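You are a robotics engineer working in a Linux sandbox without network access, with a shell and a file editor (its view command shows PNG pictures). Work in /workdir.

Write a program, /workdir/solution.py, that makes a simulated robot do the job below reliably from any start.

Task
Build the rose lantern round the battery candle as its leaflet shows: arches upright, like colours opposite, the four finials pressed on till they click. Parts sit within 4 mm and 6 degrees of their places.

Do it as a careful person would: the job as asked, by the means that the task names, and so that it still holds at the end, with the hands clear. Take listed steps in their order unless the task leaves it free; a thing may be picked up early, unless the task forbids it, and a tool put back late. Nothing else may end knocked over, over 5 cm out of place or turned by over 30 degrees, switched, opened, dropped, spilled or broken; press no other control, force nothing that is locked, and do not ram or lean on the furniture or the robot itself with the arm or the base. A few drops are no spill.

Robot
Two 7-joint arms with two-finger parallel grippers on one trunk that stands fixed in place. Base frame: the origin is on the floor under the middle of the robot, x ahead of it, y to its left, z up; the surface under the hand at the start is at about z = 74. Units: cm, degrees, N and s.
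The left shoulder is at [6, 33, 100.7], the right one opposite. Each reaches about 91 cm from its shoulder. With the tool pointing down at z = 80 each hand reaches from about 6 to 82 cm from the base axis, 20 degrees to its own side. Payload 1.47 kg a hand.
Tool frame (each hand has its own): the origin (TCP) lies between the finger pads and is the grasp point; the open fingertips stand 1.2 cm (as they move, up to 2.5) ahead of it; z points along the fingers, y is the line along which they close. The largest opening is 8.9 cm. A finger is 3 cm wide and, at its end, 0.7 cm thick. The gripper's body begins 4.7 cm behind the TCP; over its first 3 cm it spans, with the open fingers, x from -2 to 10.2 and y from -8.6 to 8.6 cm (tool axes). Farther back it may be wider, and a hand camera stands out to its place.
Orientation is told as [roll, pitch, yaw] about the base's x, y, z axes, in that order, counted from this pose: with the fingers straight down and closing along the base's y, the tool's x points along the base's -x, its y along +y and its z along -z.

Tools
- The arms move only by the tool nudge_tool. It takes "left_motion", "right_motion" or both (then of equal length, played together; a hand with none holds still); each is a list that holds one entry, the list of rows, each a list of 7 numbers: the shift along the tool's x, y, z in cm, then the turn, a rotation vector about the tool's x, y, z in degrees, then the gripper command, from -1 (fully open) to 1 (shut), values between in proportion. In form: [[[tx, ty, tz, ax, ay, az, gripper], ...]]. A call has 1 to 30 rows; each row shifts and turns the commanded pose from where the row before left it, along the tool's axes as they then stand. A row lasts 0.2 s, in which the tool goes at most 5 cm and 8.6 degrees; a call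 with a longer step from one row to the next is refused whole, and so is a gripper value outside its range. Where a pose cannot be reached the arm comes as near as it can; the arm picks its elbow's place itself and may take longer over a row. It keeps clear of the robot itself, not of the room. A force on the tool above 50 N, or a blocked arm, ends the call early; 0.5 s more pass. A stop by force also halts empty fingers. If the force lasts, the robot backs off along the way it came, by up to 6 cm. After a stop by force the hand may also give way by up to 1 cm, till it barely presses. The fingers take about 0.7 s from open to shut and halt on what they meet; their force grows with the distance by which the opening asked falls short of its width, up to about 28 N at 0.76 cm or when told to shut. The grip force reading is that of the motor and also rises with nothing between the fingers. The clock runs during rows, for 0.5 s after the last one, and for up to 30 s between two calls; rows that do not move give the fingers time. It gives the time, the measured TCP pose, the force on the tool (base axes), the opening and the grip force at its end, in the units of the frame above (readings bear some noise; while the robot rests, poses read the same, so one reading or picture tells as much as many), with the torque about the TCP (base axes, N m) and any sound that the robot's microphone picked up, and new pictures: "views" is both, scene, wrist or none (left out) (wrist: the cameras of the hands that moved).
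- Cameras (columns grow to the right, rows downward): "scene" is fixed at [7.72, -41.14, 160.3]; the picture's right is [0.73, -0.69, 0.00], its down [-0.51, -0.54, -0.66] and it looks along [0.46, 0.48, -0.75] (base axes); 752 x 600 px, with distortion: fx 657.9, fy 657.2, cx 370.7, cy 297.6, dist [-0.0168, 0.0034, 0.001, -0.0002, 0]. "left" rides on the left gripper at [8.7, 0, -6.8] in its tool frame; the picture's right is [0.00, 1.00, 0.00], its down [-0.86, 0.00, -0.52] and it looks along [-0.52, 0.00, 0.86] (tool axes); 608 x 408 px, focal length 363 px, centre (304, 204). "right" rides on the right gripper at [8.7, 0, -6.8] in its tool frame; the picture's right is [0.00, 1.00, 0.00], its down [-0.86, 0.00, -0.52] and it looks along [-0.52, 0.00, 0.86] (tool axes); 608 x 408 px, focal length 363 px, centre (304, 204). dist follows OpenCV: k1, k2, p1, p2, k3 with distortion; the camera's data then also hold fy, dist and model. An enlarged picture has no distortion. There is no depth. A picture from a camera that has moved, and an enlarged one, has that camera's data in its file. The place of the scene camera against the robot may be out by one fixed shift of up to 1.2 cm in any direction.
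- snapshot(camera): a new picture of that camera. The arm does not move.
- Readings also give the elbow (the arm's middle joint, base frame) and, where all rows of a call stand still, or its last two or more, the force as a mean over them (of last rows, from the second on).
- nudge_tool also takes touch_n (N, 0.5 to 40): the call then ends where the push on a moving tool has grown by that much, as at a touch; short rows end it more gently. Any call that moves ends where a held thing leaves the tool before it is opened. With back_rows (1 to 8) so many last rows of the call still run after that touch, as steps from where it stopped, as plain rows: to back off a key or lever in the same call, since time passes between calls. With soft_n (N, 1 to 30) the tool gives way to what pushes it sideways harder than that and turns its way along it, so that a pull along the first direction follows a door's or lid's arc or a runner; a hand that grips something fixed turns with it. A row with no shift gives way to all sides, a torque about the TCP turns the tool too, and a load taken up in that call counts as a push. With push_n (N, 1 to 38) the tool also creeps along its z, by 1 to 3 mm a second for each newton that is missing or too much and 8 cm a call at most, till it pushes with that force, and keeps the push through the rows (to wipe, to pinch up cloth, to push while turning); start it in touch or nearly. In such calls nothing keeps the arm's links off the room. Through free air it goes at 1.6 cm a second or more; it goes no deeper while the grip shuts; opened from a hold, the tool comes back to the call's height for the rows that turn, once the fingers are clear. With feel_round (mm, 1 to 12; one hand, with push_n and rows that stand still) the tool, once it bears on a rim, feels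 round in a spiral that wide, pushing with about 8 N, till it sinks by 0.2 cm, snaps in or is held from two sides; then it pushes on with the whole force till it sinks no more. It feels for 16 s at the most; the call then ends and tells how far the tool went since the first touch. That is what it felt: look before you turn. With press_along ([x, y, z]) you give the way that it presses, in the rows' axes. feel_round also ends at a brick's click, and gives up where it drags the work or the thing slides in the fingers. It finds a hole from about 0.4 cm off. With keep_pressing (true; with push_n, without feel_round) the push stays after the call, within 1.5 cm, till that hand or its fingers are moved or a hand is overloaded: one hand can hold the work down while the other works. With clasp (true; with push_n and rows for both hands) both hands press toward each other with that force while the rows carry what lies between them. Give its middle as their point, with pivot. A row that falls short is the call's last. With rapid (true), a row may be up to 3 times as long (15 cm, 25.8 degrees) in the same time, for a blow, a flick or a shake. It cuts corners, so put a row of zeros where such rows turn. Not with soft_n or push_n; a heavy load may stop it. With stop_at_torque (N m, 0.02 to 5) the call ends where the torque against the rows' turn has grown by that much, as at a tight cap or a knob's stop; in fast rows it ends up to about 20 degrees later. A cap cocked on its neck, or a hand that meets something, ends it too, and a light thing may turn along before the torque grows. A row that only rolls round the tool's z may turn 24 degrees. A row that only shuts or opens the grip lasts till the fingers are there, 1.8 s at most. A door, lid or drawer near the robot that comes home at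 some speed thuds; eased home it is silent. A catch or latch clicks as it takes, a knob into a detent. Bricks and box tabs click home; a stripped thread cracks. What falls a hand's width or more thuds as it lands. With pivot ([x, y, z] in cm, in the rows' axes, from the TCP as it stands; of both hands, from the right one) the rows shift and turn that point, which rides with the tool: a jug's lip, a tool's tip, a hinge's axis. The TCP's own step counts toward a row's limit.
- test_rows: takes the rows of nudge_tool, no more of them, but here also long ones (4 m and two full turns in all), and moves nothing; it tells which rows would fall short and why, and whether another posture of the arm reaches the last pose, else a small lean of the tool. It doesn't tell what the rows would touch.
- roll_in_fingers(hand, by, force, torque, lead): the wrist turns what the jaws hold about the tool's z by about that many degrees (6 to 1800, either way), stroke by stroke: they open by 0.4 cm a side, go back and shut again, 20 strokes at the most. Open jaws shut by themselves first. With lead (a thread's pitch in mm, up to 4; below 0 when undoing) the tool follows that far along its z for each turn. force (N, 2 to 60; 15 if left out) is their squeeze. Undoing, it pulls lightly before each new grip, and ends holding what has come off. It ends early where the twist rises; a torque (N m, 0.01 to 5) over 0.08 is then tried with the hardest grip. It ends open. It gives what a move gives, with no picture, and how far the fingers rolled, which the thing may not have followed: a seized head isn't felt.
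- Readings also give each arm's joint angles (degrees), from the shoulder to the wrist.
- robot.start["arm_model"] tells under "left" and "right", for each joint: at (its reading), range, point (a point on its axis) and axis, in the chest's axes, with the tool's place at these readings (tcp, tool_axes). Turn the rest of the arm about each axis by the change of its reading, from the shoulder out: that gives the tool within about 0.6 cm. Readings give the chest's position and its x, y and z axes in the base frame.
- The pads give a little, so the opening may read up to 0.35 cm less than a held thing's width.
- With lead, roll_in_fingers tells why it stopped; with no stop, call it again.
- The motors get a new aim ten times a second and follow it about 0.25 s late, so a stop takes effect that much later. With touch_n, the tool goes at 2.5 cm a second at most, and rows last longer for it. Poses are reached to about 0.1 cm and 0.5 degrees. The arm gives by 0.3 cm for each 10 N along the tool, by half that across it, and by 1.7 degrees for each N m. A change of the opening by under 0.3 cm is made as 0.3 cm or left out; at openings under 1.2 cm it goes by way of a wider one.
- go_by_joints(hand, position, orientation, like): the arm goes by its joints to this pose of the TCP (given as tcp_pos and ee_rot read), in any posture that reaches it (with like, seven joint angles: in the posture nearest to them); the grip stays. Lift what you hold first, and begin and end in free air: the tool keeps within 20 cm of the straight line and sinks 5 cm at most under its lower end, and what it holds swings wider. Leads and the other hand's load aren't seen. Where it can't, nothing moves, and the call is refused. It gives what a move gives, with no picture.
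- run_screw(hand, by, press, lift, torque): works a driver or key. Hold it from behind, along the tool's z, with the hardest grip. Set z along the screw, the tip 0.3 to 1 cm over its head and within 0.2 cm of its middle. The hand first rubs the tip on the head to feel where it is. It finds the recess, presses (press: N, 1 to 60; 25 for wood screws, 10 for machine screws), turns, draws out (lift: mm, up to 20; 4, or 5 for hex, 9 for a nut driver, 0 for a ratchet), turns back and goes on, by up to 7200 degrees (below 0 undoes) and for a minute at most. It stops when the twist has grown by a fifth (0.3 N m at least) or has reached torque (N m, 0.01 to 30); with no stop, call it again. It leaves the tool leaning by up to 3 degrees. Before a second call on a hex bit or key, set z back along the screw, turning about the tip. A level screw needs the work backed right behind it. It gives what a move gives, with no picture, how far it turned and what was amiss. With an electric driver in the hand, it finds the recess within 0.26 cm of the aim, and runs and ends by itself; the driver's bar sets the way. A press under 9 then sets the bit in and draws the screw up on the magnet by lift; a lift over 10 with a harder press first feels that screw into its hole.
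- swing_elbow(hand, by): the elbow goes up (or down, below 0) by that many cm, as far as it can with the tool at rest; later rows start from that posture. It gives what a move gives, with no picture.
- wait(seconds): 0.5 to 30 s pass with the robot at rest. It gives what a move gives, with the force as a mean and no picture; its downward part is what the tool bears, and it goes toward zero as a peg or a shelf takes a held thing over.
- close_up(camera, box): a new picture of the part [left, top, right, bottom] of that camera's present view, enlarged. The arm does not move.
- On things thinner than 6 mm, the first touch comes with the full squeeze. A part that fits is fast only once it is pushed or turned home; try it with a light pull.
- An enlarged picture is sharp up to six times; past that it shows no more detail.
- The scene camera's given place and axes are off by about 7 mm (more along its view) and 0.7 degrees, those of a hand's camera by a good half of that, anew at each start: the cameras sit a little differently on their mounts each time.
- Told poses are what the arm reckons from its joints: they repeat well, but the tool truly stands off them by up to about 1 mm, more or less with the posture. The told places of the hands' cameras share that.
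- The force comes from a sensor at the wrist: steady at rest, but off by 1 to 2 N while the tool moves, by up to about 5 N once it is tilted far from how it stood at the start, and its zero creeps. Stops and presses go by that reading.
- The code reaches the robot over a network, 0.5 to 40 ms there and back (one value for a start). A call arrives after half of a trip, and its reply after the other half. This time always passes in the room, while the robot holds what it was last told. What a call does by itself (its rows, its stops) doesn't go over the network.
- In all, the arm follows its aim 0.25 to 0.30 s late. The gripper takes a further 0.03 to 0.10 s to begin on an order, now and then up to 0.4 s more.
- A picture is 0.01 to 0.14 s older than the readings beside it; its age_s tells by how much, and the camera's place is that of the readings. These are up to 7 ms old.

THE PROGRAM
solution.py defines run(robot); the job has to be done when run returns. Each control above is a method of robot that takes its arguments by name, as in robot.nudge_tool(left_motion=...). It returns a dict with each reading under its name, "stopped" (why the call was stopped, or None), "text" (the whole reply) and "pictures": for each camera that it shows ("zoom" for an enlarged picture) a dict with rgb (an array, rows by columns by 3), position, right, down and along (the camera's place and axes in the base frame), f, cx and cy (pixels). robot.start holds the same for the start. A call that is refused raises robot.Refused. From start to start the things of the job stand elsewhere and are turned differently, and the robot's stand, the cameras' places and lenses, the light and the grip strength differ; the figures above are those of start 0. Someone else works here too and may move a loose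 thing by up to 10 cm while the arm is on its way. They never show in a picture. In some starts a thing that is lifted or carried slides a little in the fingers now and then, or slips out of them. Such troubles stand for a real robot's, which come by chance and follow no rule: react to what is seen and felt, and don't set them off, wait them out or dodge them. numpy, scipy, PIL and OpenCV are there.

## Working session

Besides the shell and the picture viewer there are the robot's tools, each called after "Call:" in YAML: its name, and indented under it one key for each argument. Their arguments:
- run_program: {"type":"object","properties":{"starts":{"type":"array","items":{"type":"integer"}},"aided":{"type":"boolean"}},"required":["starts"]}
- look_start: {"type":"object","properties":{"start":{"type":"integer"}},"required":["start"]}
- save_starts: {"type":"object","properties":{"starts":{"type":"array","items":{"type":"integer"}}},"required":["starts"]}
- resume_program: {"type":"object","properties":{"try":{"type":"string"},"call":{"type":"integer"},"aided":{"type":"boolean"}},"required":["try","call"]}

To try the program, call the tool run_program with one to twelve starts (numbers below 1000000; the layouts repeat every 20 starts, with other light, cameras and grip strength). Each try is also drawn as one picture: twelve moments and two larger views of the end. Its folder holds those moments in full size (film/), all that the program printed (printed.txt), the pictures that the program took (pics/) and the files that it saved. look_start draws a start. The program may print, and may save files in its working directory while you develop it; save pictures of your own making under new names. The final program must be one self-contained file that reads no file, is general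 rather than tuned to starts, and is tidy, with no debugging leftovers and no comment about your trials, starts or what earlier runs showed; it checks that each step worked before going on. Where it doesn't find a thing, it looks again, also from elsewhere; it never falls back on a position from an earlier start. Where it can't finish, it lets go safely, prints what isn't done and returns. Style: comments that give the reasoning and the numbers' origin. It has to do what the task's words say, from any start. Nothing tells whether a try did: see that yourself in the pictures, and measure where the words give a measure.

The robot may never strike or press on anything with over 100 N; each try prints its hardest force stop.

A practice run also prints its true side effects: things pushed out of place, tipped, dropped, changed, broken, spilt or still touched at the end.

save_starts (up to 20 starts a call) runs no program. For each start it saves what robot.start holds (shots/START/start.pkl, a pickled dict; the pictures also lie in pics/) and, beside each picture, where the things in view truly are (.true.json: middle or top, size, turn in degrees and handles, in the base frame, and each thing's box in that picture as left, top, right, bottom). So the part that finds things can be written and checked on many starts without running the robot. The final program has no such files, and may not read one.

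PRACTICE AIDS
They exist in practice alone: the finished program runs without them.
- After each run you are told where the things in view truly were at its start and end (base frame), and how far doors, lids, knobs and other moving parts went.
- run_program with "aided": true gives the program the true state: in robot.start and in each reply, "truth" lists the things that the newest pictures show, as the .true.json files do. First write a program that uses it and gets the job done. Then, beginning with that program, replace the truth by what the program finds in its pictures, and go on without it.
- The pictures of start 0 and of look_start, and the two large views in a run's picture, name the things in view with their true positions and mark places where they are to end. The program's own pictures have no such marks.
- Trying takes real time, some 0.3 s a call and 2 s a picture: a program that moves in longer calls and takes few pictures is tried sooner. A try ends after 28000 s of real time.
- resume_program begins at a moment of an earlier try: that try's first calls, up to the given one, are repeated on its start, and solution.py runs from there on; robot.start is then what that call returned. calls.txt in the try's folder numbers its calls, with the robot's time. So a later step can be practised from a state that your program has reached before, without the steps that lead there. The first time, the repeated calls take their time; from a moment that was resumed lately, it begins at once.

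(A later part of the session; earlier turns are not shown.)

```bash
cd /workdir && cat src/a_base.py src/b_hand.py
```

```text
"""Builds the rose lantern: candle, posts, red panels, green panels, crown, finials (the leaflet's order).

Every part is found by its colour, measured by fitting its edges in the hand cameras' pictures, lined up with
its place while both are in one picture, set in by touch, and checked. Units: cm, degrees, N.
"""
import contextlib
import functools
import heapq
import itertools

import cv2
import numpy as np
from scipy import ndimage
from scipy.spatial.transform import Rotation

X, Y, Z = np.eye(3)

# The robot, from its description.
TABLE = 74.0
FULL_OPEN = 8.89
CAMERA_AT = np.array([8.7, 0.0, -6.8])
CAMERA_AXES = np.array([[0, 1, 0], [-0.855, 0, -0.518], [-0.518, 0, 0.855]]).T    # right, down, along
FOCAL, HALF_PICTURE = 362.6, np.array([304.0, 204.0])

# The kit, measured in enlarged pictures.
PLINTH_HIGH, SOCKET_DEEP, RECESS_DEEP = 2.4, 1.6, 0.5
CORNERS = np.array([[4.5, 4.5, 0], [-4.5, 4.5, 0], [-4.5, -4.5, 0], [4.5, -4.5, 0]])
POST_WIDE, POST_FOOT, POST_SHOULDER, POST_LONG = 1.6, 1.6, 11.6, 13.4
PANEL_WIDE, PANEL_HIGH, PANEL_THICK = 8.0, 9.9, 0.2
CROWN_THICK, CROWN_BAR = 0.8, 2.7
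CANDLE_WIDE, CANDLE_BODY, CANDLE_HIGH = 3.8, 2.0, 3.8
FINIAL_WIDE, FINIAL_LONG = 1.7, 2.5
RACK_FLOOR, RACK_TOP, TRAY_FLOOR, RAIL_TOP = 0.6, 2.0, 0.4, 1.2    # over the table

TOUCHABLE = 0.6    # as obstacles, table and rack count so much lower: fingertips have to work right down to them


class Trouble(Exception):
    """A step didn't work out; the caller looks again and repeats it."""


class Dropped(Trouble):
    """The part has left the fingers."""


class NoWay(Trouble):
    """An arm can't get to a pose. Nothing was disturbed, so another pose can be tried at once."""


# ---------------------------------------------------------------- geometry

def unit(v):
    return v / np.maximum(np.linalg.norm(v, axis=-1, keepdims=True), 1e-9)


def turn(axis, degrees):
    return Rotation.from_rotvec(np.radians(degrees) * np.asarray(axis, float)).as_matrix()


def from_rotvec(radians):
    return Rotation.from_rotvec(radians).as_matrix()


def to_rotvec(R):
    return Rotation.from_matrix(R).as_rotvec()


def angle_of(R):
    return np.degrees(np.linalg.norm(to_rotvec(R), axis=-1))


def heading(v):
    return np.degrees(np.arctan2(v[..., 1], v[..., 0]))


def wrap(degrees, period=360.0):
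    return (degrees + period / 2) % period - period / 2


def flat_distance(a, b):
    return np.linalg.norm((np.asarray(a) - b)[..., :2], axis=-1)


class Pose:
    """A place p and axes R (as columns)."""

    def __init__(self, p, R=np.eye(3)):
        self.p, self.R = np.array(p, float), R

    def __matmul__(self, other):
        return Pose(self.at(other.p), self.R @ other.R)

    def at(self, points):
        return np.asarray(points, float) @ self.R.T + self.p

    def inverse(self):
        return Pose(-self.p @ self.R, self.R.T)

    def moved(self, shift):
        return Pose(self.p + shift, self.R)

    def at_height(self, z):
        return Pose([self.p[0], self.p[1], z], self.R)

    @property
    def yaw(self):
        return heading(self.R[:, 1]) - 90


DOWN = np.diag([-1.0, 1.0, -1.0])    # the tool's axes at roll = pitch = yaw = 0


def tool_axes(yaw, tilt=0.0):
    """Fingers down; a positive tilt raises the camera's side. At yaw 180 the camera is on the far side."""
    return turn(Z, yaw) @ turn(Y, tilt) @ DOWN


def upright(p, yaw=0.0):
    return Pose(p, turn(Z, yaw))


def finger_tip(opening):
    """How far the tips stand ahead of the TCP: they swing on 4.2 cm links, from 1.2 (open) to 2.5."""
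    return np.sqrt(4.2 ** 2 - (opening / 2 - 1.39) ** 2) - 1.67


def hand_balls(opening):
    """The hand as balls (x, y, z, radius) in the tool frame, measured from the other hand's camera."""
    tip, half = finger_tip(opening), opening / 2
    balls = [(0, 0, -6.9, 2.2), (0, 0, -14, 3.9), (0, 0, -17, 4.2), (0, 0, -21, 4.5), (0, 0, -25, 4.5),
             (9.4, 0, -8, 1.9), (7, 0, -10, 0.8), (5, 0, -11.3, 0.8)]
    for s in (-1, 1):
        balls += [(x, s * (half + 0.35), tip - back, 0.35)
                  for x in (-1.2, -0.4, 0.4, 1.2) for back in (0.4, 1.4, 2.5, 3.6)]
        balls += [(0, s * (half + 0.7), tip - back, 0.65) for back in (1.5, 2.5, 3.5)]
        balls += [(x, s * (half + 0.7), tip - 4.7, 1.0) for x in (-0.5, 0.5)]
        balls += [(0, s * (half + 2.2), tip - 6, 0.9), (0, s * (0.9 * half + 3.9), tip - 6.9, 0.9),
                  (0, s * 2.7, -6.9, 2.2), (0, s * 2, -10, 2.9),
                  (-4.7, s * 0.8, -9.4, 1.2), (-4.7, s * 0.8, -11.4, 1.2)]
    return np.array(balls)


def hand_boxes(opening, with_camera):
    """The hand as boxes (pose, half sizes) in the tool frame, for what it hides."""
    tip, half = finger_tip(opening), opening / 2
    boxes = [((0, 0, -17.4), (4.3, 5, 12.6))] + [((8.5, 0, -9), (3, 2.5, 3))] * with_camera
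    for s in (-1, 1):
        boxes += [((0, s * (half + 0.47), tip - 2.55), (1.68, 0.47, 2.65)),
                  ((0, s * (half + 0.9), tip - 3.6), (1.0, 0.7, 2.6)),
                  ((0, s * (half + 2.4), tip - 6.4), (1.5, 2.8, 1.9))]
    return [(Pose(middle), np.array(size)) for middle, size in boxes]


def clearance(balls, boxes):
    """Least gap between balls [..., n, 4] and boxes (pose, half sizes), for each leading index."""
    gap = np.full(balls.shape[:-1], 50.0)
    for pose, half in boxes:
        out = np.abs((balls[..., :3] - pose.p) @ pose.R) - half
        gap = np.minimum(gap, np.linalg.norm(np.maximum(out, 0), axis=-1) + np.minimum(out.max(-1), 0))
    return (gap - balls[..., 3]).min(-1)


def carried(balls, poses):
    """Balls of the tool frame at each of these tool poses."""
    p, R = np.array([t.p for t in poses]), np.array([t.R for t in poses])
    centres = balls[:, :3] @ R.transpose(0, 2, 1) + p[:, None]
    return np.concatenate([centres, np.broadcast_to(balls[:, 3:], centres.shape[:2] + (1,))], -1)


class Linkage:
    """One arm's kinematics, for many postures at once (angles in radians)."""

    def __init__(self, start, side):
        model, chest = start["arm_model"][side], Pose(start["chest position"], np.array(start["chest axes"]).T)
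        self.rest, self.limits = np.radians(model["at"]), np.radians(np.add(model["range"], [5, -5]))
        self.limits[3, 0] = np.radians(32)    # the arm is at its longest with the elbow at 24 degrees
        self.points, self.axes = chest.at(model["point"]), unit(np.array(model["axis"]) @ chest.R.T)
        self.tool = chest @ Pose(model["tcp"], np.array(model["tool_axes"]).T)
        self.shoulder = self.points[0]
        self.sense = np.sign(self.axes[0, 2])    # the left arm's upright joints count the other way round

    def forward(self, q):
        R, shift, points, axes = np.tile(np.eye(3), (len(q), 1, 1)), np.zeros((len(q), 3)), [], []
        for point, axis, change in zip(self.points, self.axes, (q - self.rest).T[..., None, None]):
            points.append(R @ point + shift)
            axes.append(R @ axis)
            K = np.cross(np.eye(3), axis)
            R = R @ (np.eye(3) + np.sin(change) * K + (1 - np.cos(change)) * (K @ K))
            shift = points[-1] - R @ point
        return R @ self.tool.p + shift, R @ self.tool.R, np.stack(points, 1), np.stack(axes, 1)

    def solve(self, poses):
        """Elbow-up postures for these tool poses, and how much each strains the arm (inf: out of reach)."""
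        p, R = np.array([t.p for t in poses]), np.array([t.R for t in poses])
        bearing = heading(p - 15 * R[:, :, 2] - self.shoulder)
        q = np.tile([0.0, 15, 0, 95, 0, 70, 0], (len(p), 1))
        q[:, 0] = self.sense * bearing
        q[:, 6] = -self.sense * wrap(heading(R[:, :, 1]) + 90 - bearing)
        q = np.radians(q)
        for step in range(24):    # damped least squares; the spare freedom keeps elbow and forearm untwisted
            at, axes_now, points, axes = self.forward(q)
            miss = np.hstack([(p - at) / 30, to_rotvec(R @ axes_now.transpose(0, 2, 1))])
            Jt = np.concatenate([np.cross(axes, at[:, None] - points) / 30, axes], 2)
            wish = -q * [0, 0, 0.3, 0, 0.15, 0, 0] * (step < 18)
            rest = miss[..., None] - Jt.transpose(0, 2, 1) @ wish[..., None]
            change = wish + (Jt @ np.linalg.solve(Jt.transpose(0, 2, 1) @ Jt + 1e-3 * np.eye(6), rest))[..., 0]
            change *= 0.4 / np.maximum(np.abs(change).max(1, keepdims=True), 0.4)
            q = np.clip(q + change, *self.limits.T)
        a = np.degrees(q)
        # A stretched or folded elbow, a straight or far twisted wrist: there the arm follows rows badly.
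        strain = (np.maximum(55 - a[:, 3], 0) / 20) ** 2 + (np.maximum(a[:, 3] - 145, 0) / 10) ** 2 \
            + (np.maximum(22 - a[:, 5], 0) / 15) ** 2 + (np.maximum(np.abs(a[:, 6]) - 135, 0) / 20) ** 2 \
            + (np.maximum(np.abs(a[:, 2]) - 20, 0) / 30) ** 2
        return q, np.where(np.linalg.norm(miss, axis=1) < 0.004, strain, np.inf)

    def balls(self, q):
        """Upper arm and forearm as balls of the links' radius."""
        points = self.forward(q)[2]
        chain = [points[:, a] + (points[:, b] - points[:, a]) * u
                 for a, b, n in ((1, 3, 4), (3, 4, 6), (4, 6, 2)) for u in np.arange(1, n + 1) / n]
        return np.concatenate([np.stack(chain, 1), np.full((len(q), len(chain), 1), 5.5)], -1)


def between(a, b, step):
    """Poses on the straight way from a (left out) to b, at most step cm and 6 degrees apart."""
    swing = to_rotvec(a.R.T @ b.R)
    n = int(max(np.linalg.norm(b.p - a.p) / step, np.degrees(np.linalg.norm(swing)) / 6)) + 1
    return [Pose(a.p + (b.p - a.p) * u, a.R @ from_rotvec(swing * u)) for u in np.arange(1, n + 1) / n]


# ---------------------------------------------------------------- the hands

def goes_straight(a, b):
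    """Over longer ways and turns, rows would let the elbow and wrist drift into awkward postures."""
    return np.linalg.norm(b.p - a.p) < 31 and angle_of(a.R.T @ b.R) < 14


class Hand:
    """One arm with its gripper and camera."""

    def __init__(self, cell, side):
        self.cell, self.robot, self.side = cell, cell.robot, side
        self.sign = 1 if side == "left" else -1
        self.arm = Linkage(self.robot.start, side)
        self.aim = self.pose            # rows count from the commanded pose, which no reading tells
        self.asked = FULL_OPEN
        self.mount = np.zeros(6)        # how the camera sits off its told place and axes
        self.calibrated = False
        self.shunned = []               # (pose, radius): where the hand had no way to, or failed
        self.balance = np.ones(3)       # gains that undo the camera's colour cast
        self.load, self.hold, self.held = None, None, None    # the held part, its pose in the tool frame, its grip

    def reading(self, name):
        return np.array(self.cell.reply[f"{self.side}_{name}"], float)

    @property
    def pose(self):
        return Pose(self.reading("tcp_pos"),
                    Rotation.from_euler("xyz", self.reading("ee_rot"), degrees=True).as_matrix() @ DOWN)

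    @property
    def opening(self):
        return float(self.reading("gripper_width"))

    @property
    def joints(self):
        return np.radians(self.reading("joint angles"))

    @property
    def other(self):
        return next(hand for hand in self.cell.hands if hand is not self)

    def rows(self, poses):
        steps = [a.inverse() @ b for a, b in zip([self.aim] + poses, poses)]
        grip = float(np.clip(1 - 2 * self.asked / FULL_OPEN, -1, 1))
        return {f"{self.side}_motion": [[[*map(float, s.p), *map(float, np.degrees(to_rotvec(s.R))), grip]
                                         for s in steps]]}

    def follow(self, poses, **options):
        """Runs through the poses; true if a touch ended it."""
        for i in range(0, len(poses), 30):
            part = poses[i:i + 30]
            reply = self.cell.note(self.robot.nudge_tool(**self.rows(part), **options))
            if self.arrive(reply, part[-1], "touch_n" in options):
                return True
        return False

    def arrive(self, reply, goal, may_touch=False):
        """Takes stock after a move: is the part still there, and did the hand get where it should?"""
        now, stopped = self.pose, reply["stopped"]
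        short = np.linalg.norm(now.p - goal.p) > 0.7 or angle_of(now.R.T @ goal.R) > 2.5
        # Poses are met to about 0.3 mm; leaning the belief toward the reading wears off any fixed offset.
        self.aim = now if stopped or short else \
            Pose(goal.p + 0.4 * (now.p - goal.p), goal.R @ from_rotvec(0.4 * to_rotvec(goal.R.T @ now.R)))
        if self.load and (self.opening < 0.4 * self.held.width or "left the" in (stopped or "")):
            part, self.load = self.load, None
            raise Dropped(f"the {part.name} slipped out of the fingers")
        if stopped and not may_touch:
            raise Trouble(f"the {self.side} hand was stopped ({stopped})")
        if short and not stopped:
            raise NoWay(f"the {self.side} hand doesn't reach so far")
        return bool(stopped)

    def go(self, goal, step=2.0, **options):
        return self.follow(between(self.aim, goal, step), **options)

    def shift(self, by, step=2.0, **options):
        return self.go(self.aim.moved(by), step, **options)

    def bear(self, poses):
        """Runs through poses that lie inside the work. The arm is a spring of about 10 N a cm, so it falls short."""
        reply = self.cell.note(self.robot.nudge_tool(**self.rows(poses)))
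        self.aim = self.pose if reply["stopped"] else poses[-1]
        return reply

    def press(self):
        """Presses straight down from a touch, 4 N harder in each step till it clicks, and eases off again."""
        start, idle, clicks = self.aim, self.reading("ft_force"), self.cell.clicks
        for _ in range(11):
            # Under load the arm also bends sideways, enough to tip the lantern: each step takes that back.
            goal = self.aim.moved(np.r_[0.8 * (start.p - self.pose.p)[:2], -0.4])
            stopped = self.bear(between(self.aim, goal, 0.15) + [goal])["stopped"]
            trace(self, start)
            # A push fit takes 30 N at the most; sinking by more than the bore's depth means the fingers slide.
            spent = (self.reading("ft_force") - idle)[2] > 34 or self.pose.p[2] < start.p[2] - 1.1
            if self.cell.clicks > clicks or stopped or spent:
                break
        self.bear(between(self.aim, start.at_height(self.pose.p[2]), 0.4))

    def grip(self, opening):
        if abs(opening - self.asked) > 0.05:
            self.asked = opening
            self.cell.note(self.robot.nudge_tool(**self.rows([self.aim])))

    def balls(self, opening=None):
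        """The hand and what it holds."""
        balls = hand_balls(self.opening if opening is None else opening)
        return np.vstack([balls, self.load.shape.balls_at(self.hold)]) if self.load else balls

    def whole_arm(self):
        return np.vstack([self.arm.balls(self.joints[None])[0], carried(self.balls()[::2], [self.pose])[0],
                          [[*(self.arm.shoulder - down * Z), 8] for down in range(0, 40, 8)]])    # its pedestal

    def gap_to_other(self, poses, q):
        mine = np.concatenate([self.arm.balls(q), carried(self.balls()[::2], poses)], 1)
        theirs = self.other.whole_arm()
        gaps = np.linalg.norm(mine[:, :, None, :3] - theirs[:, :3], axis=-1) - mine[:, :, None, 3] - theirs[:, 3]
        return gaps.min((1, 2))

    def is_free(self, a, b, boxes, air, margin_at):
        """Whether the hand can go from one (pose, posture) to the other."""
        if goes_straight(a[0], b[0]):
            poses = between(a[0], b[0], 1.0)
            if (clearance(carried(self.balls(), poses), boxes) < margin_at(np.array([t.p for t in poses]))).any():
                return False
            poses = poses[::-4][::-1]
            q, strain = self.arm.solve(poses)
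            if not np.isfinite(strain).all():
                return False
        else:    # the joints turn evenly; that way is only roughly known, so it needs the full air from end to end
            u = np.linspace(0, 1, int(np.abs(b[1] - a[1]) @ [70, 70, 50, 50, 30, 30, 10] / 2) + 3)[:, None]
            q = a[1] + u * (b[1] - a[1])
            p, R = self.arm.forward(q)[:2]
            way, poses = unit(b[0].p - a[0].p), [Pose(*pose) for pose in zip(p, R)]
            aside = np.linalg.norm(p - p[0] - np.outer((p - p[0]) @ way, way), axis=1)
            if aside.max() > 14 or p[:, 2].min() < min(p[0, 2], p[-1, 2]) - 3.5:    # the robot refuses 20 and 5
                return False
            if clearance(carried(self.balls(), poses), boxes).min() < air:
                return False
            poses, q = poses[::2], q[::2]
        gap = self.gap_to_other([a[0], *poses], np.vstack([a[1], q]))
        return clearance(self.arm.balls(q), boxes).min() > 1 and gap.min() > min(gap[0] - 0.5, 4)

    def risk(self, a, b):
        """How much of a leg carries the part over the lantern's opening, which fingers can't get anything out of."""
        if not self.load or self.load.shape in (CANDLE, CROWN):
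            return 0.0
        middle = self.hold.at(self.load.shape.corners().mean(0))
        way = self.cell.plinth.pose.inverse().at(np.linspace(a.at(middle), b.at(middle), 30))
        return 0.12 * flat_distance(way[0], way[-1]) * np.maximum(6.5 - np.abs(way[:, :2]).max(1), 0).mean()

    def route(self, goal, air, refused):
        """The plainest free chain of (pose, posture) to the goal: straight there, or by way of higher, nearer poses."""
        boxes, now = self.cell.obstacles(), self.aim
        ends = clearance(carried(self.balls(), [now, goal]), boxes)

        def margin_at(p):
            """So much air all round; less only near an end that has less."""
            away = np.linalg.norm(p[:, None] - [now.p, goal.p], axis=2)
            return np.minimum((ends - 0.2 + air / 20 * np.maximum(away - 4, 0)).min(1), 0.7 * air)

        def ways_out(pose):
            inward, aside = unit(np.r_[(self.arm.shoulder - pose.p)[:2], 0]), unit(np.cross(pose.R[:, 1], Z))
            outs = [pose.moved(up * Z + near * inward) for up, near in
                    ((4, 0), (8, 0), (14, 0), (20, 0), (26, 0), (5, 8), (14, 8), (20, 10), (14, 18), (24, 18))]
            outs += [pose.moved(4 * Z + by * aside) for by in (-11, 11)] + [backed_off(pose, by) for by in (6, 12)]
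            return [out for out in outs if out.p[2] < 114]

        middle = [Pose([x, y * self.sign, 107], tool_axes(180 + yaw * self.sign, 10))
                  for x, y, yaw in ((40, 18, 0), (50, 18, 0), (45, 0, -30), (42, 35, 10))]
        round_about = [goal.moved(by + 2 * Z) for by in circle(10, 45)] if self.load else []
        poses = [now, goal, *ways_out(goal), *ways_out(now), *middle, *round_about]
        q, strain = self.arm.solve(poses)
        q[0], strain[0] = self.joints, 0
        stops, roomy = list(zip(poses, q)), clearance(carried(self.balls(), poses), boxes) > air
        # Dijkstra's search; a leg is only checked when its turn comes.
        queue, done = [(0.0, [0])], set()
        while queue and np.isfinite(strain[1]):
            cost, chain = heapq.heappop(queue)
            i = chain[-1]
            if i in done or i and (any(np.allclose([poses[k].p for k in chain[-2:]], leg, atol=1) for leg in refused)
                                   or not self.is_free(stops[chain[-2]], stops[i], boxes, air, margin_at)):
                continue
            if i == 1:
                return [stops[k] for k in chain[1:]]
            done.add(i)
            for k in set(np.flatnonzero(np.isfinite(strain))) - done:
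                if roomy[i] and roomy[k] or goes_straight(poses[i], poses[k]):
                    more = 0.5 + 0.2 * strain[k] + np.linalg.norm(q[k] - q[i]) + self.risk(poses[i], poses[k])
                    heapq.heappush(queue, (cost + more, chain + [k]))
        return []

    def travel(self, goal):
        """Near things the hand goes straight; far and round it goes by its joints, into the posture that was planned."""
        refused = []
        while len(refused) < 5 and (chain := self.route(goal, 4, refused) or self.route(goal, 2, refused)):
            for last, (pose, q) in zip([self.aim] + [pose for pose, _ in chain], chain):
                try:
                    if goes_straight(last, pose):
                        self.go(pose, 2.5)
                    else:
                        self.arrive(self.cell.note(self.robot.go_by_joints(
                            hand=self.side, position=pose.p.tolist(), like=np.degrees(q).tolist(),
                            orientation=Rotation.from_matrix(pose.R @ DOWN).as_euler("xyz", degrees=True).tolist())), pose)
                except (self.robot.Refused, NoWay):
                    refused.append([last.p, pose.p])
                    break
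            else:
                return
        self.shunned.append((goal, 16))
        raise NoWay(f"the {self.side} hand has no free way")

    def travel_to_best(self, tools, costs):
        """Goes to the cheapest of these poses that there is a way to, and gives its index."""
        for i in np.argsort(costs)[:8]:
            if np.isfinite(costs[i]):
                with contextlib.suppress(NoWay):
                    self.travel(tools[i])
                    return i
        raise NoWay(f"the {self.side} hand has no free way")

    def rest(self):
        """Out of the other arm's way, on its own side; with a part, still over the table."""
        x, y = (42, 36) if self.load else (30, 54)
        goal = Pose([x, y * self.sign, 104], tool_axes(180 + 40 * self.sign))
        if np.linalg.norm(self.aim.p - goal.p) > 1:
            self.travel(goal)

    def look(self, points=None, most=5.0):
        """A picture, enlarged round these points as far as they all fit in."""
        tool = self.pose
        if points is None:
            return View(self.robot.snapshot(camera=self.side)["pictures"][self.side], self, self.cell.hands)
        seen = (tool @ Pose(CAMERA_AT, CAMERA_AXES)).inverse().at(points)
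        uv = np.clip(FOCAL * seen[:, :2] / np.maximum(seen[:, 2:], 1), -HALF_PICTURE, HALF_PICTURE)
        share = np.clip(((np.ptp(uv, axis=0) / 2 + 14) / HALF_PICTURE).max(), 1 / most, 1)    # 14 px: mount's error
        if share > 0.92:
            return self.look()
        middle = HALF_PICTURE + np.clip((uv.min(0) + uv.max(0)) / 2, (share - 1) * HALF_PICTURE,
                                        (1 - share) * HALF_PICTURE)
        box = np.r_[middle - share * HALF_PICTURE, middle + share * HALF_PICTURE].round().astype(int).tolist()
        return View(self.robot.close_up(camera=self.side, box=box)["pictures"]["zoom"], self, self.cell.hands)
```

```bash
cd /workdir && cat src/c_shapes.py src/e_grips.py
```

```text
# ---------------------------------------------------------------- the parts

class Shape:
    """A kind of part: the edges and turned profiles that show in pictures, and the boxes that it fills."""

    def __init__(self, colour, grip, turns):
        self.colour, self.grip = colour, grip       # grip: its width between the fingers
        self.turns = np.arange(0, 360, turns)       # turns about its z that leave it alike
        self.lines, self.brims, self.lathes, self.boxes, self.solid = np.zeros((0, 6)), [], [], [], []
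        self.spots = []    # (colour, weight, points): where it has that colour or, with a weight below 0, hasn't

    def line(self, a, b, step=0.4, faces=None):
        """With the normals of two faces, a line shows only as part of the outline; with one, when that is in view."""
        way = np.subtract(b, a, dtype=float)
        length = np.linalg.norm(way)
        u = np.linspace(0.1, length - 0.1, max(2, int(length / step) + 1))[:, None]    # corners are left out
        line = np.hstack([a + u * unit(way), 0 * u + unit(way)])
        if faces:
            self.brims.append((line, faces))
        else:
            self.lines = np.vstack([self.lines, line])

    def square(self, middle, half, step=0.4):
        corners = middle + CORNERS * half / 4.5
        for a, b in zip(corners, np.roll(corners, 1, 0)):
            self.line(a, b, step)

    def ring(self, middle, radius, count):
        a = np.arange(count) * 2 * np.pi / count
        out = np.c_[np.cos(a), np.sin(a), 0 * a]
        self.lines = np.vstack([self.lines, np.hstack([middle + radius * out, np.cross(Z, out)])])

    def box(self, low, high, solid=True):
        """Only solid boxes hide things; the others merely bound something round."""
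        self.boxes.append((Pose(np.add(low, high) / 2), np.subtract(high, low) / 2))
        if solid:
            self.solid.append(self.boxes[-1])

    def edges(self, eye):
        """Points and directions [n, 6] of the edges and outlines as seen from there (own frame)."""
        found = [self.lines]
        for line, faces in self.brims:
            facing = np.dot(faces, unit(eye - line[0, :3]))
            if facing[0] > 0.3 if len(faces) == 1 else facing.prod() < 0:
                found.append(line)
        a = np.arange(40) * 2 * np.pi / 40
        round_ = np.c_[np.cos(a), np.sin(a), 0 * a]
        for profile in self.lathes:    # (radius, height) from the bottom up
            normals = unit(np.diff(profile, axis=0)[:, ::-1] * [1, -1])
            for p, q, n in zip(profile, profile[1:], normals):
                # A cone's outline lies where its normal is square to the line of sight.
                sight = eye - p[1] * Z
                c = (n[0] * p[0] - n[1] * sight[2]) / (n[0] * np.hypot(*sight[:2]) + 1e-9)
                count = int(np.linalg.norm(q - p) / 0.14)
                for side in (-1, 1) if abs(c) < 1 and count else ():
                    out = turn(Z, heading(sight) + side * np.degrees(np.arccos(c)))[:, 0]
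                    r, z = (p + (q - p) * (np.arange(count)[:, None] + 0.5) / count).T
                    way = unit((q - p)[0] * out + (q - p)[1] * Z)
                    found.append(np.hstack([np.outer(r, out) + np.outer(z, Z), np.tile(way, (count, 1))]))
            for p, n, m in zip(profile[1:], normals, normals[1:]):
                # A convex rim is an outline where one of its faces turns away; a sharp one shows anyway.
                points = p[0] * round_ + p[1] * Z
                facing = [((k[0] * round_ + k[1] * Z) * (eye - points)).sum(1) > 0 for k in (n, m)]
                shown = facing[0] | facing[1] if n @ m < 0.3 else facing[0] ^ facing[1]
                if n[0] * m[1] > n[1] * m[0]:
                    found.append(np.hstack([points, np.cross(Z, round_)])[shown])
        return np.vstack(found)

    def corners(self):
        signs = np.array(list(itertools.product((-1, 1), repeat=3)))
        return np.vstack([pose.at(signs * half) for pose, half in self.boxes])

    def balls_at(self, pose):
        balls = []
        for box, half in self.boxes:
            radius = min(half.min(), 0.9)
            spans = [np.linspace(radius - h, h - radius, int(np.ceil((h - radius) / 0.6)) + 1) for h in half]
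            balls += [[*(pose @ box).at(p), radius] for p in itertools.product(*spans)]
        return np.array(balls)


def circle(radius, step=15):
    return np.array([turn(Z, a)[:, 0] * radius for a in range(0, 360, step)])


def grid(xs, ys, zs):
    return np.array(list(itertools.product(xs, ys, zs)), float)


def make_shapes():
    """Origins lie in the middle of the underside (the plinth's in its top), z up, y along the grip."""
    plinth = Shape("dark", 13, 90)
    plinth.box([-6.5, -6.5, -PLINTH_HIGH], [6.5, 6.5, 0])
    plinth.square(0 * Z, 6.5)
    plinth.square(-PLINTH_HIGH * Z, 6.5, 0.8)
    plinth.ring(0 * Z, 2.01, 24)

    crown = Shape("dark", CROWN_BAR, 90)
    for z in (0, CROWN_THICK):
        crown.square(z * Z, 6, 0.4 if z else 0.8)
        crown.square(z * Z, 6 - CROWN_BAR, 0.4 if z else 0.8)
    for s in (-1, 1):
        middle = s * (6 - CROWN_BAR / 2)
        crown.box([middle - CROWN_BAR / 2, -6, 0], [middle + CROWN_BAR / 2, 6, CROWN_THICK])
        crown.box([-6, middle - CROWN_BAR / 2, 0], [6, middle + CROWN_BAR / 2, CROWN_THICK])
    for corner in CORNERS:
        plinth.square(corner, 0.835, 0.3)
        for z in (0, CROWN_THICK):
            crown.ring(corner + z * Z, 0.38, 12)
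    spots = grid(*[(-5.6, -3.7, -1.8, 0, 1.8, 3.7, 5.6)] * 2, [CROWN_THICK / 2])
    window = np.abs(spots).max(1) < 3
    crown.spots = [("dark", 1, spots[~window]), ("dark", -1, spots[window])]

    post, h = Shape("wood", POST_WIDE, 90), POST_WIDE / 2
    post.box([-h, -h, 0], [h, h, POST_SHOULDER])
    post.box([-0.32, -0.32, POST_SHOULDER], [0.32, 0.32, POST_LONG], solid=False)
    post.square(0.08 * Z, h, 0.15)
    post.lathes.append(np.array([(0.32, POST_SHOULDER), (0.32, POST_LONG - 0.4), (0.11, POST_LONG), (0, POST_LONG)]))
    post.spots = [("wood", 1, grid((-0.6, 0.6), (-0.6, 0.6), np.linspace(0.2, POST_SHOULDER - 0.2, 8))),
                  ("wood", 2, grid([0], [0], (12.2, 12.6, 13)))]
    for R in (turn(Z, a) for a in post.turns):
        post.line(R @ [h, h, 0.1], R @ [h, h, POST_SHOULDER], 0.5)
        for s in (-1, 1):    # the groove's lips, and the shoulder beside them
            post.line(R @ [h, s * 0.18, POST_FOOT], R @ [h, s * 0.18, POST_SHOULDER], 1.0)
            post.line(R @ [h, s * 0.18, POST_SHOULDER], R @ [h, s * h, POST_SHOULDER], 0.2)

    panels, w, t = [Shape("red", PANEL_THICK, 180), Shape("green", PANEL_THICK, 180)], PANEL_WIDE / 2, PANEL_THICK / 2
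    for panel in panels:
        panel.box([-w, -t, 0], [w, t, PANEL_HIGH])
        corners = np.array([[-w, 0, 0], [w, 0, 0], [w, 0, PANEL_HIGH], [-w, 0, PANEL_HIGH]])
        for (a, b), face in itertools.product(zip(corners, np.roll(corners, 1, 0)), (Y, -Y)):
            panel.line(a + t * face, b + t * face, 0.3, (face, np.cross(unit(b - a), Y)))
        # The window is 5.2 cm wide and starts 1.25 cm up; its round arch is centred 6.15 cm up, by the big rose.
        window = np.vstack([circle(2.6, 30)[:7, [0, 2, 1]] + 6.15 * Z, [[-2.6, 0, 1.25], [2.6, 0, 1.25]]])
        for (a, b), face in itertools.product(zip(window, np.roll(window, 1, 0)), (Y, -Y)):
            panel.line(a + t * face, b + t * face, 0.7, (face,))
        spots = grid((-3.7, -3, -2.1, -0.7, 0.7, 2.1, 3, 3.7), [0], (0.3, 0.9, 1.7, 3, 4.4, 5.7, 7, 8.3, 9.1, 9.6))
        arch = np.hypot(spots[:, 0], np.maximum(spots[:, 2] - 6.15, 0))
        glass = (arch < 2.6) & (spots[:, 2] > 1.25)
        panel.spots = [(panel.colour, 1, spots[~glass]), ("red", 1, grid((-0.6, 0.6), [0], (5.4, 6.6))),
                       (panel.colour, -0.6, spots[glass & (np.linalg.norm(spots - 6 * Z, axis=1) > 1.5)])]

    candle, r = Shape("wax", CANDLE_WIDE, 30), CANDLE_WIDE / 2
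    candle.box([-r, -r, 0], [r, r, CANDLE_BODY], solid=False)
    candle.box([-0.4, -0.4, CANDLE_BODY], [0.4, 0.4, CANDLE_HIGH])    # the flame
    candle.solid += [(upright(CANDLE_BODY / 2 * Z, a), np.array([0.9 * r, 0.38 * r, CANDLE_BODY / 2]))
                     for a in range(0, 180, 45)]
    candle.lathes.append(np.array([(0, 0), (r - 0.1, 0), (r, 0.1), (r, CANDLE_BODY - 0.1), (r - 0.1, CANDLE_BODY),
                                   (0, CANDLE_BODY)]))
    candle.ring(CANDLE_BODY * Z, 1.6, 28)
    candle.spots = [("pale", 1, np.vstack([circle(r - 0.2, 30) + z * Z for z in (0.2, CANDLE_BODY - 0.2)])),
                    ("brass", 2, grid([0], [0], (2.6, 3, 3.4)))]

    finial, r = Shape("brass", FINIAL_WIDE, 30), FINIAL_WIDE / 2
    finial.box([-r, -r, 0], [r, r, FINIAL_LONG], solid=False)
    finial.solid.append((Pose(Z), np.array([0.5, 0.5, 1.0])))
    finial.lathes.append(np.array([(0, 0), (0.75, 0), (r, 0.1), (r, 1.1), (0.7, 1.4), (r, 1.8), (0.6, 2.3),
                                   (0, FINIAL_LONG)]))
    finial.spots = [("gold", 1, np.vstack([circle(0.7, 60) + z * Z for z in (0.15, 1, 1.8)] + [2.3 * Z]))]
    return plinth, candle, post, *panels, crown, finial


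PLINTH, CANDLE, POST, RED, GREEN, CROWN, FINIAL = make_shapes()
PANELS, RACKED, ROUND = (RED, GREEN), (POST, RED, GREEN), (CANDLE, FINIAL)
NAMES = {PLINTH: "plinth", CANDLE: "candle", POST: "post", RED: "red panel", GREEN: "green panel", CROWN: "crown",
         FINIAL: "finial"}
LOOKS = {PLINTH: ["dark"], CANDLE: ["pale", "brass", "gold", "wood"], POST: ["wood", "brass", "gold"], CROWN: ["dark"],
         RED: ["red", "dark", "pale"], GREEN: ["green", "red", "dark", "pale"], FINIAL: ["gold", "brass", "wood"]}


class Part:
    """One part and where it is believed to be. Unless that is sure, it needs a close look before it is touched."""

    def __init__(self, shape, pose, sure=True):
        self.shape, self.pose, self.sure, self.name = shape, pose, sure, NAMES[shape]

    def boxes(self, solid=False):
        return [(self.pose @ box, half) for box, half in (self.shape.solid if solid else self.shape.boxes)]

    def corners(self):
        return self.pose.at(self.shape.corners())

    @property
    def middle(self):
        return self.corners().mean(0)


def lean(pose):
    return np.degrees(np.arccos(np.clip(pose.R[2, 2], -1, 1)))


def stands(pose):
    return lean(pose) < 35


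def lying(shape, ground):
    """A long part on its side, its middle over the ground pose, pointing along that pose's x."""
    R = turn(Y, 90) @ turn(Z, 90 * (shape in PANELS))
    corners = shape.corners() @ R.T
    return ground @ Pose([-corners[:, 0].max() / 2, 0, -corners[:, 2].min()], R)


def alike(shape, pose):
    """The poses in which the part looks the same; a round one on its side keeps the underside that its grips assume."""
    return [pose] if shape in ROUND and not stands(pose) else [pose @ upright(0 * Z, a) for a in shape.turns]


def plainest(shape, pose):
    """Of the poses that look the same, the one nearest to standing or to what `lying` gives."""
    if shape is CROWN:
        return pose if pose.R[2, 2] > 0 else pose @ Pose(CROWN_THICK * Z, turn(X, 180))
    top_side = lying(shape, Pose(0 * Z)).R[2]
    poses = [pose @ upright(0 * Z, a) for a in (range(360) if shape in ROUND else shape.turns)]
    return pose if stands(pose) else max(poses, key=lambda pose: pose.R[2] @ top_side)


# ---------------------------------------------------------------- grips

class Grip:
    """A way to hold a part: the tool's pose in the part's frame, the width held, and how unwelcome it is."""

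    def __init__(self, pose, width, spare, cost):
        self.pose, self.width, self.cost = pose, width, cost
        self.opening = width + 2 * spare
        self.balls = hand_balls(self.opening)
        self.balls[:, 3] += 0.6 * (self.balls[:, 2] < -3.5)    # only the fingers may come really close to things
        # Fingers on a panel's edges would meet the pins, so the panel slides the last of the way down its grooves.
        self.by_edges = width == PANEL_WIDE
        self.short = 4.6 * self.by_edges


def high_grip(at, tilt, width, cost):
    """The middle of the pads, 0.8 cm ahead of the TCP, on a point. Tilting buys reach and costs view."""
    R = tool_axes(0, tilt)
    return Grip(Pose(at - 0.8 * R[:, 2], R), width, 0.8, cost + (tilt / 32) ** 2)


def low_grip(at, tilt, width, yaw=0, frame=Pose(0 * Z), spare=0.8, cost=None):
    """The pads' lowest edge or corner on a point. A pad is 3.2 cm wide, its corners are rounded by 0.45."""
    R = tool_axes(yaw, tilt)
    corner = np.array([-1.15 if tilt >= 0 else 1.15, 0, finger_tip(width + 2 * spare) - 0.45])
    aside = turn(Z, yaw) @ X * -corner[0] * max(1 - abs(tilt) / 42, 0)    # a pad that lies flat is centred
    return Grip(frame @ Pose(at + 0.45 * Z + aside - R @ corner, R), width, spare, (tilt / 32) ** 2 if cost is None else cost)


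def make_grips():
    """Grips for standing parts, for raising lying ones, and for carrying those to where they can be raised."""
    standing = {
        # Above the recess's rim or, next to the tray's wall, above that.
        CANDLE: [low_grip(z * Z, tilt, CANDLE_WIDE, cost=z + (tilt / 32) ** 2) for tilt in (0, 20, 35) for z in (0.7, 1.1)],
        # A deep grip leaves the part more room to slide in; a shallow one keeps the hand off its neighbours.
        POST: [high_grip((POST_SHOULDER - deep) * Z, tilt, POST_WIDE, 2.5 - deep)
               for tilt in (0, 15, 27, 36) for deep in (2.5, 1.5)],
        # A tilted hand holds a panel toward its camera's side, to stay off the post behind it.
        RED: [high_grip(np.array([-tilt / 45, 0, PANEL_HIGH - deep]), tilt, PANEL_THICK, 2 - deep)
              for tilt in (0, 18, 30, 40) for deep in (2, 0.7)],
        CROWN: [low_grip(np.array([0, s * (6 - CROWN_BAR / 2), 0.05]), tilt, CROWN_BAR)
                for tilt in (0, 15, 30) for s in (-1, 1)],
        FINIAL: [low_grip(0.55 * Z, tilt, FINIAL_WIDE) for tilt in (0, 16, 30, 42)]}

    def on_side(shape, along, up, tilt, yaw=0, spare=0.8, cost=None, across=0):
        """Measured from the ground under the lying part's middle."""
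        width = PANEL_WIDE if shape in PANELS else FINIAL_LONG if yaw % 180 else shape.grip
        return low_grip(np.array([along, across, up]), tilt, width, yaw, lying(shape, Pose(0 * Z)).inverse(), spare, cost)

    # The hand leans over the part's top end and swings through a right angle. The flatter it starts, the steeper it ends.
    swings = ((60, 0, 0), (45, 0, 0.5), (30, 0, 2), (-35, 180, 2))
    raising = {CANDLE: [on_side(CANDLE, 0, 0.3, 60, cost=0)],
               POST: [on_side(POST, along, 0.3, tilt, yaw, cost=cost + abs(along - 3.2) / 3)
                      for tilt, yaw, cost in swings for along in (3.2, 1)],
               RED: [on_side(RED, 3.6, 0, tilt, yaw, 0.44, cost) for tilt, yaw, cost in swings],
               CROWN: [],
               FINIAL: [on_side(FINIAL, 0.25, 0.15, 60, cost=0)]}
    carrying = {CANDLE: [on_side(CANDLE, -0.9, 0.5, tilt, yaw) for tilt in (0, 25, 42) for yaw in (0, 180)],
                POST: [on_side(POST, along, 0.3, tilt, yaw, cost=(tilt / 32) ** 2 + abs(along) / 3)
                       for along in (-0.5, -4.5, 3.5) for tilt in (0, 25, 45) for yaw in (0, 180)],
                RED: [on_side(RED, along, 0, tilt, yaw, 0.44)
                      for along in (0, -3.3, 3.3) for tilt in (15, 30, 45) for yaw in (0, 180)],
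                CROWN: [],
                # By its sides or its ends. Near the tray's wall the fingers open less and stand aside.
                FINIAL: [on_side(FINIAL, x, 0.3, tilt, yaw, spare,
                                 (tilt / 32) ** 2 + (yaw % 180) / 45 + abs(aside) - 2 * spare + 1.6, y)
                         for yaw in (0, 90, 180, 270) for spare in (0.8, 0.45)
                         for tilt, aside in ((0, 0), (0, -0.9), (0, 0.9), (22, 0), (42, 0))
                         for x, y, _ in [aside * turn(Z, yaw)[:, 0]]]}
    return [{**grips, GREEN: grips[RED]} for grips in (standing, raising, carrying)]


STANDING_GRIPS, RAISING_GRIPS, CARRYING_GRIPS = make_grips()


def levelled(pose):
    """A panel leans by 2 degrees in its slot; the pads stand it upright on its foot as they shut."""
    return upright(pose.p, pose.yaw) if lean(pose) < 4 else pose


def backed_off(tool, by):
    return tool @ Pose(-by * Z)


def effort(hand, tools, balls, rise, boxes):
    """What it costs to work at each tool pose, come to it from behind and lift from it (inf: can't be done)."""
    poses = [(tool, backed_off(tool, 4.5), tool.moved(rise * Z)) for tool in tools]
    gap = clearance(carried(balls, [pose for three in poses for pose in three]), boxes).reshape(-1, 3).min(1)
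    cost, fitting = np.full(len(tools), np.inf), np.flatnonzero(gap > 0.1)
    if len(fitting):
        q, strain = hand.arm.solve([pose for i in fitting for pose in poses[i]])
        gap = np.minimum(gap[fitting], clearance(hand.arm.balls(q), boxes).reshape(-1, 3).min(1) - 1)
        cost[fitting] = (strain + (q[:, 6] / 2.5) ** 2).reshape(-1, 3).max(1) \
            + np.where(gap > 0.1, 0.5 / np.maximum(gap, 0.1), np.inf)
    for i in fitting:
        # A wrist far over on the other side gets in the other arm's way.
        cost[i] += (max(-hand.sign * backed_off(tools[i], 20).p[1], 0) / 18) ** 2
        cost[i] += 5 * sum(np.linalg.norm(tools[i].p - bad.p) < within and angle_of(tools[i].R.T @ bad.R) < 12
                           for bad, within in hand.shunned)
    return cost
```

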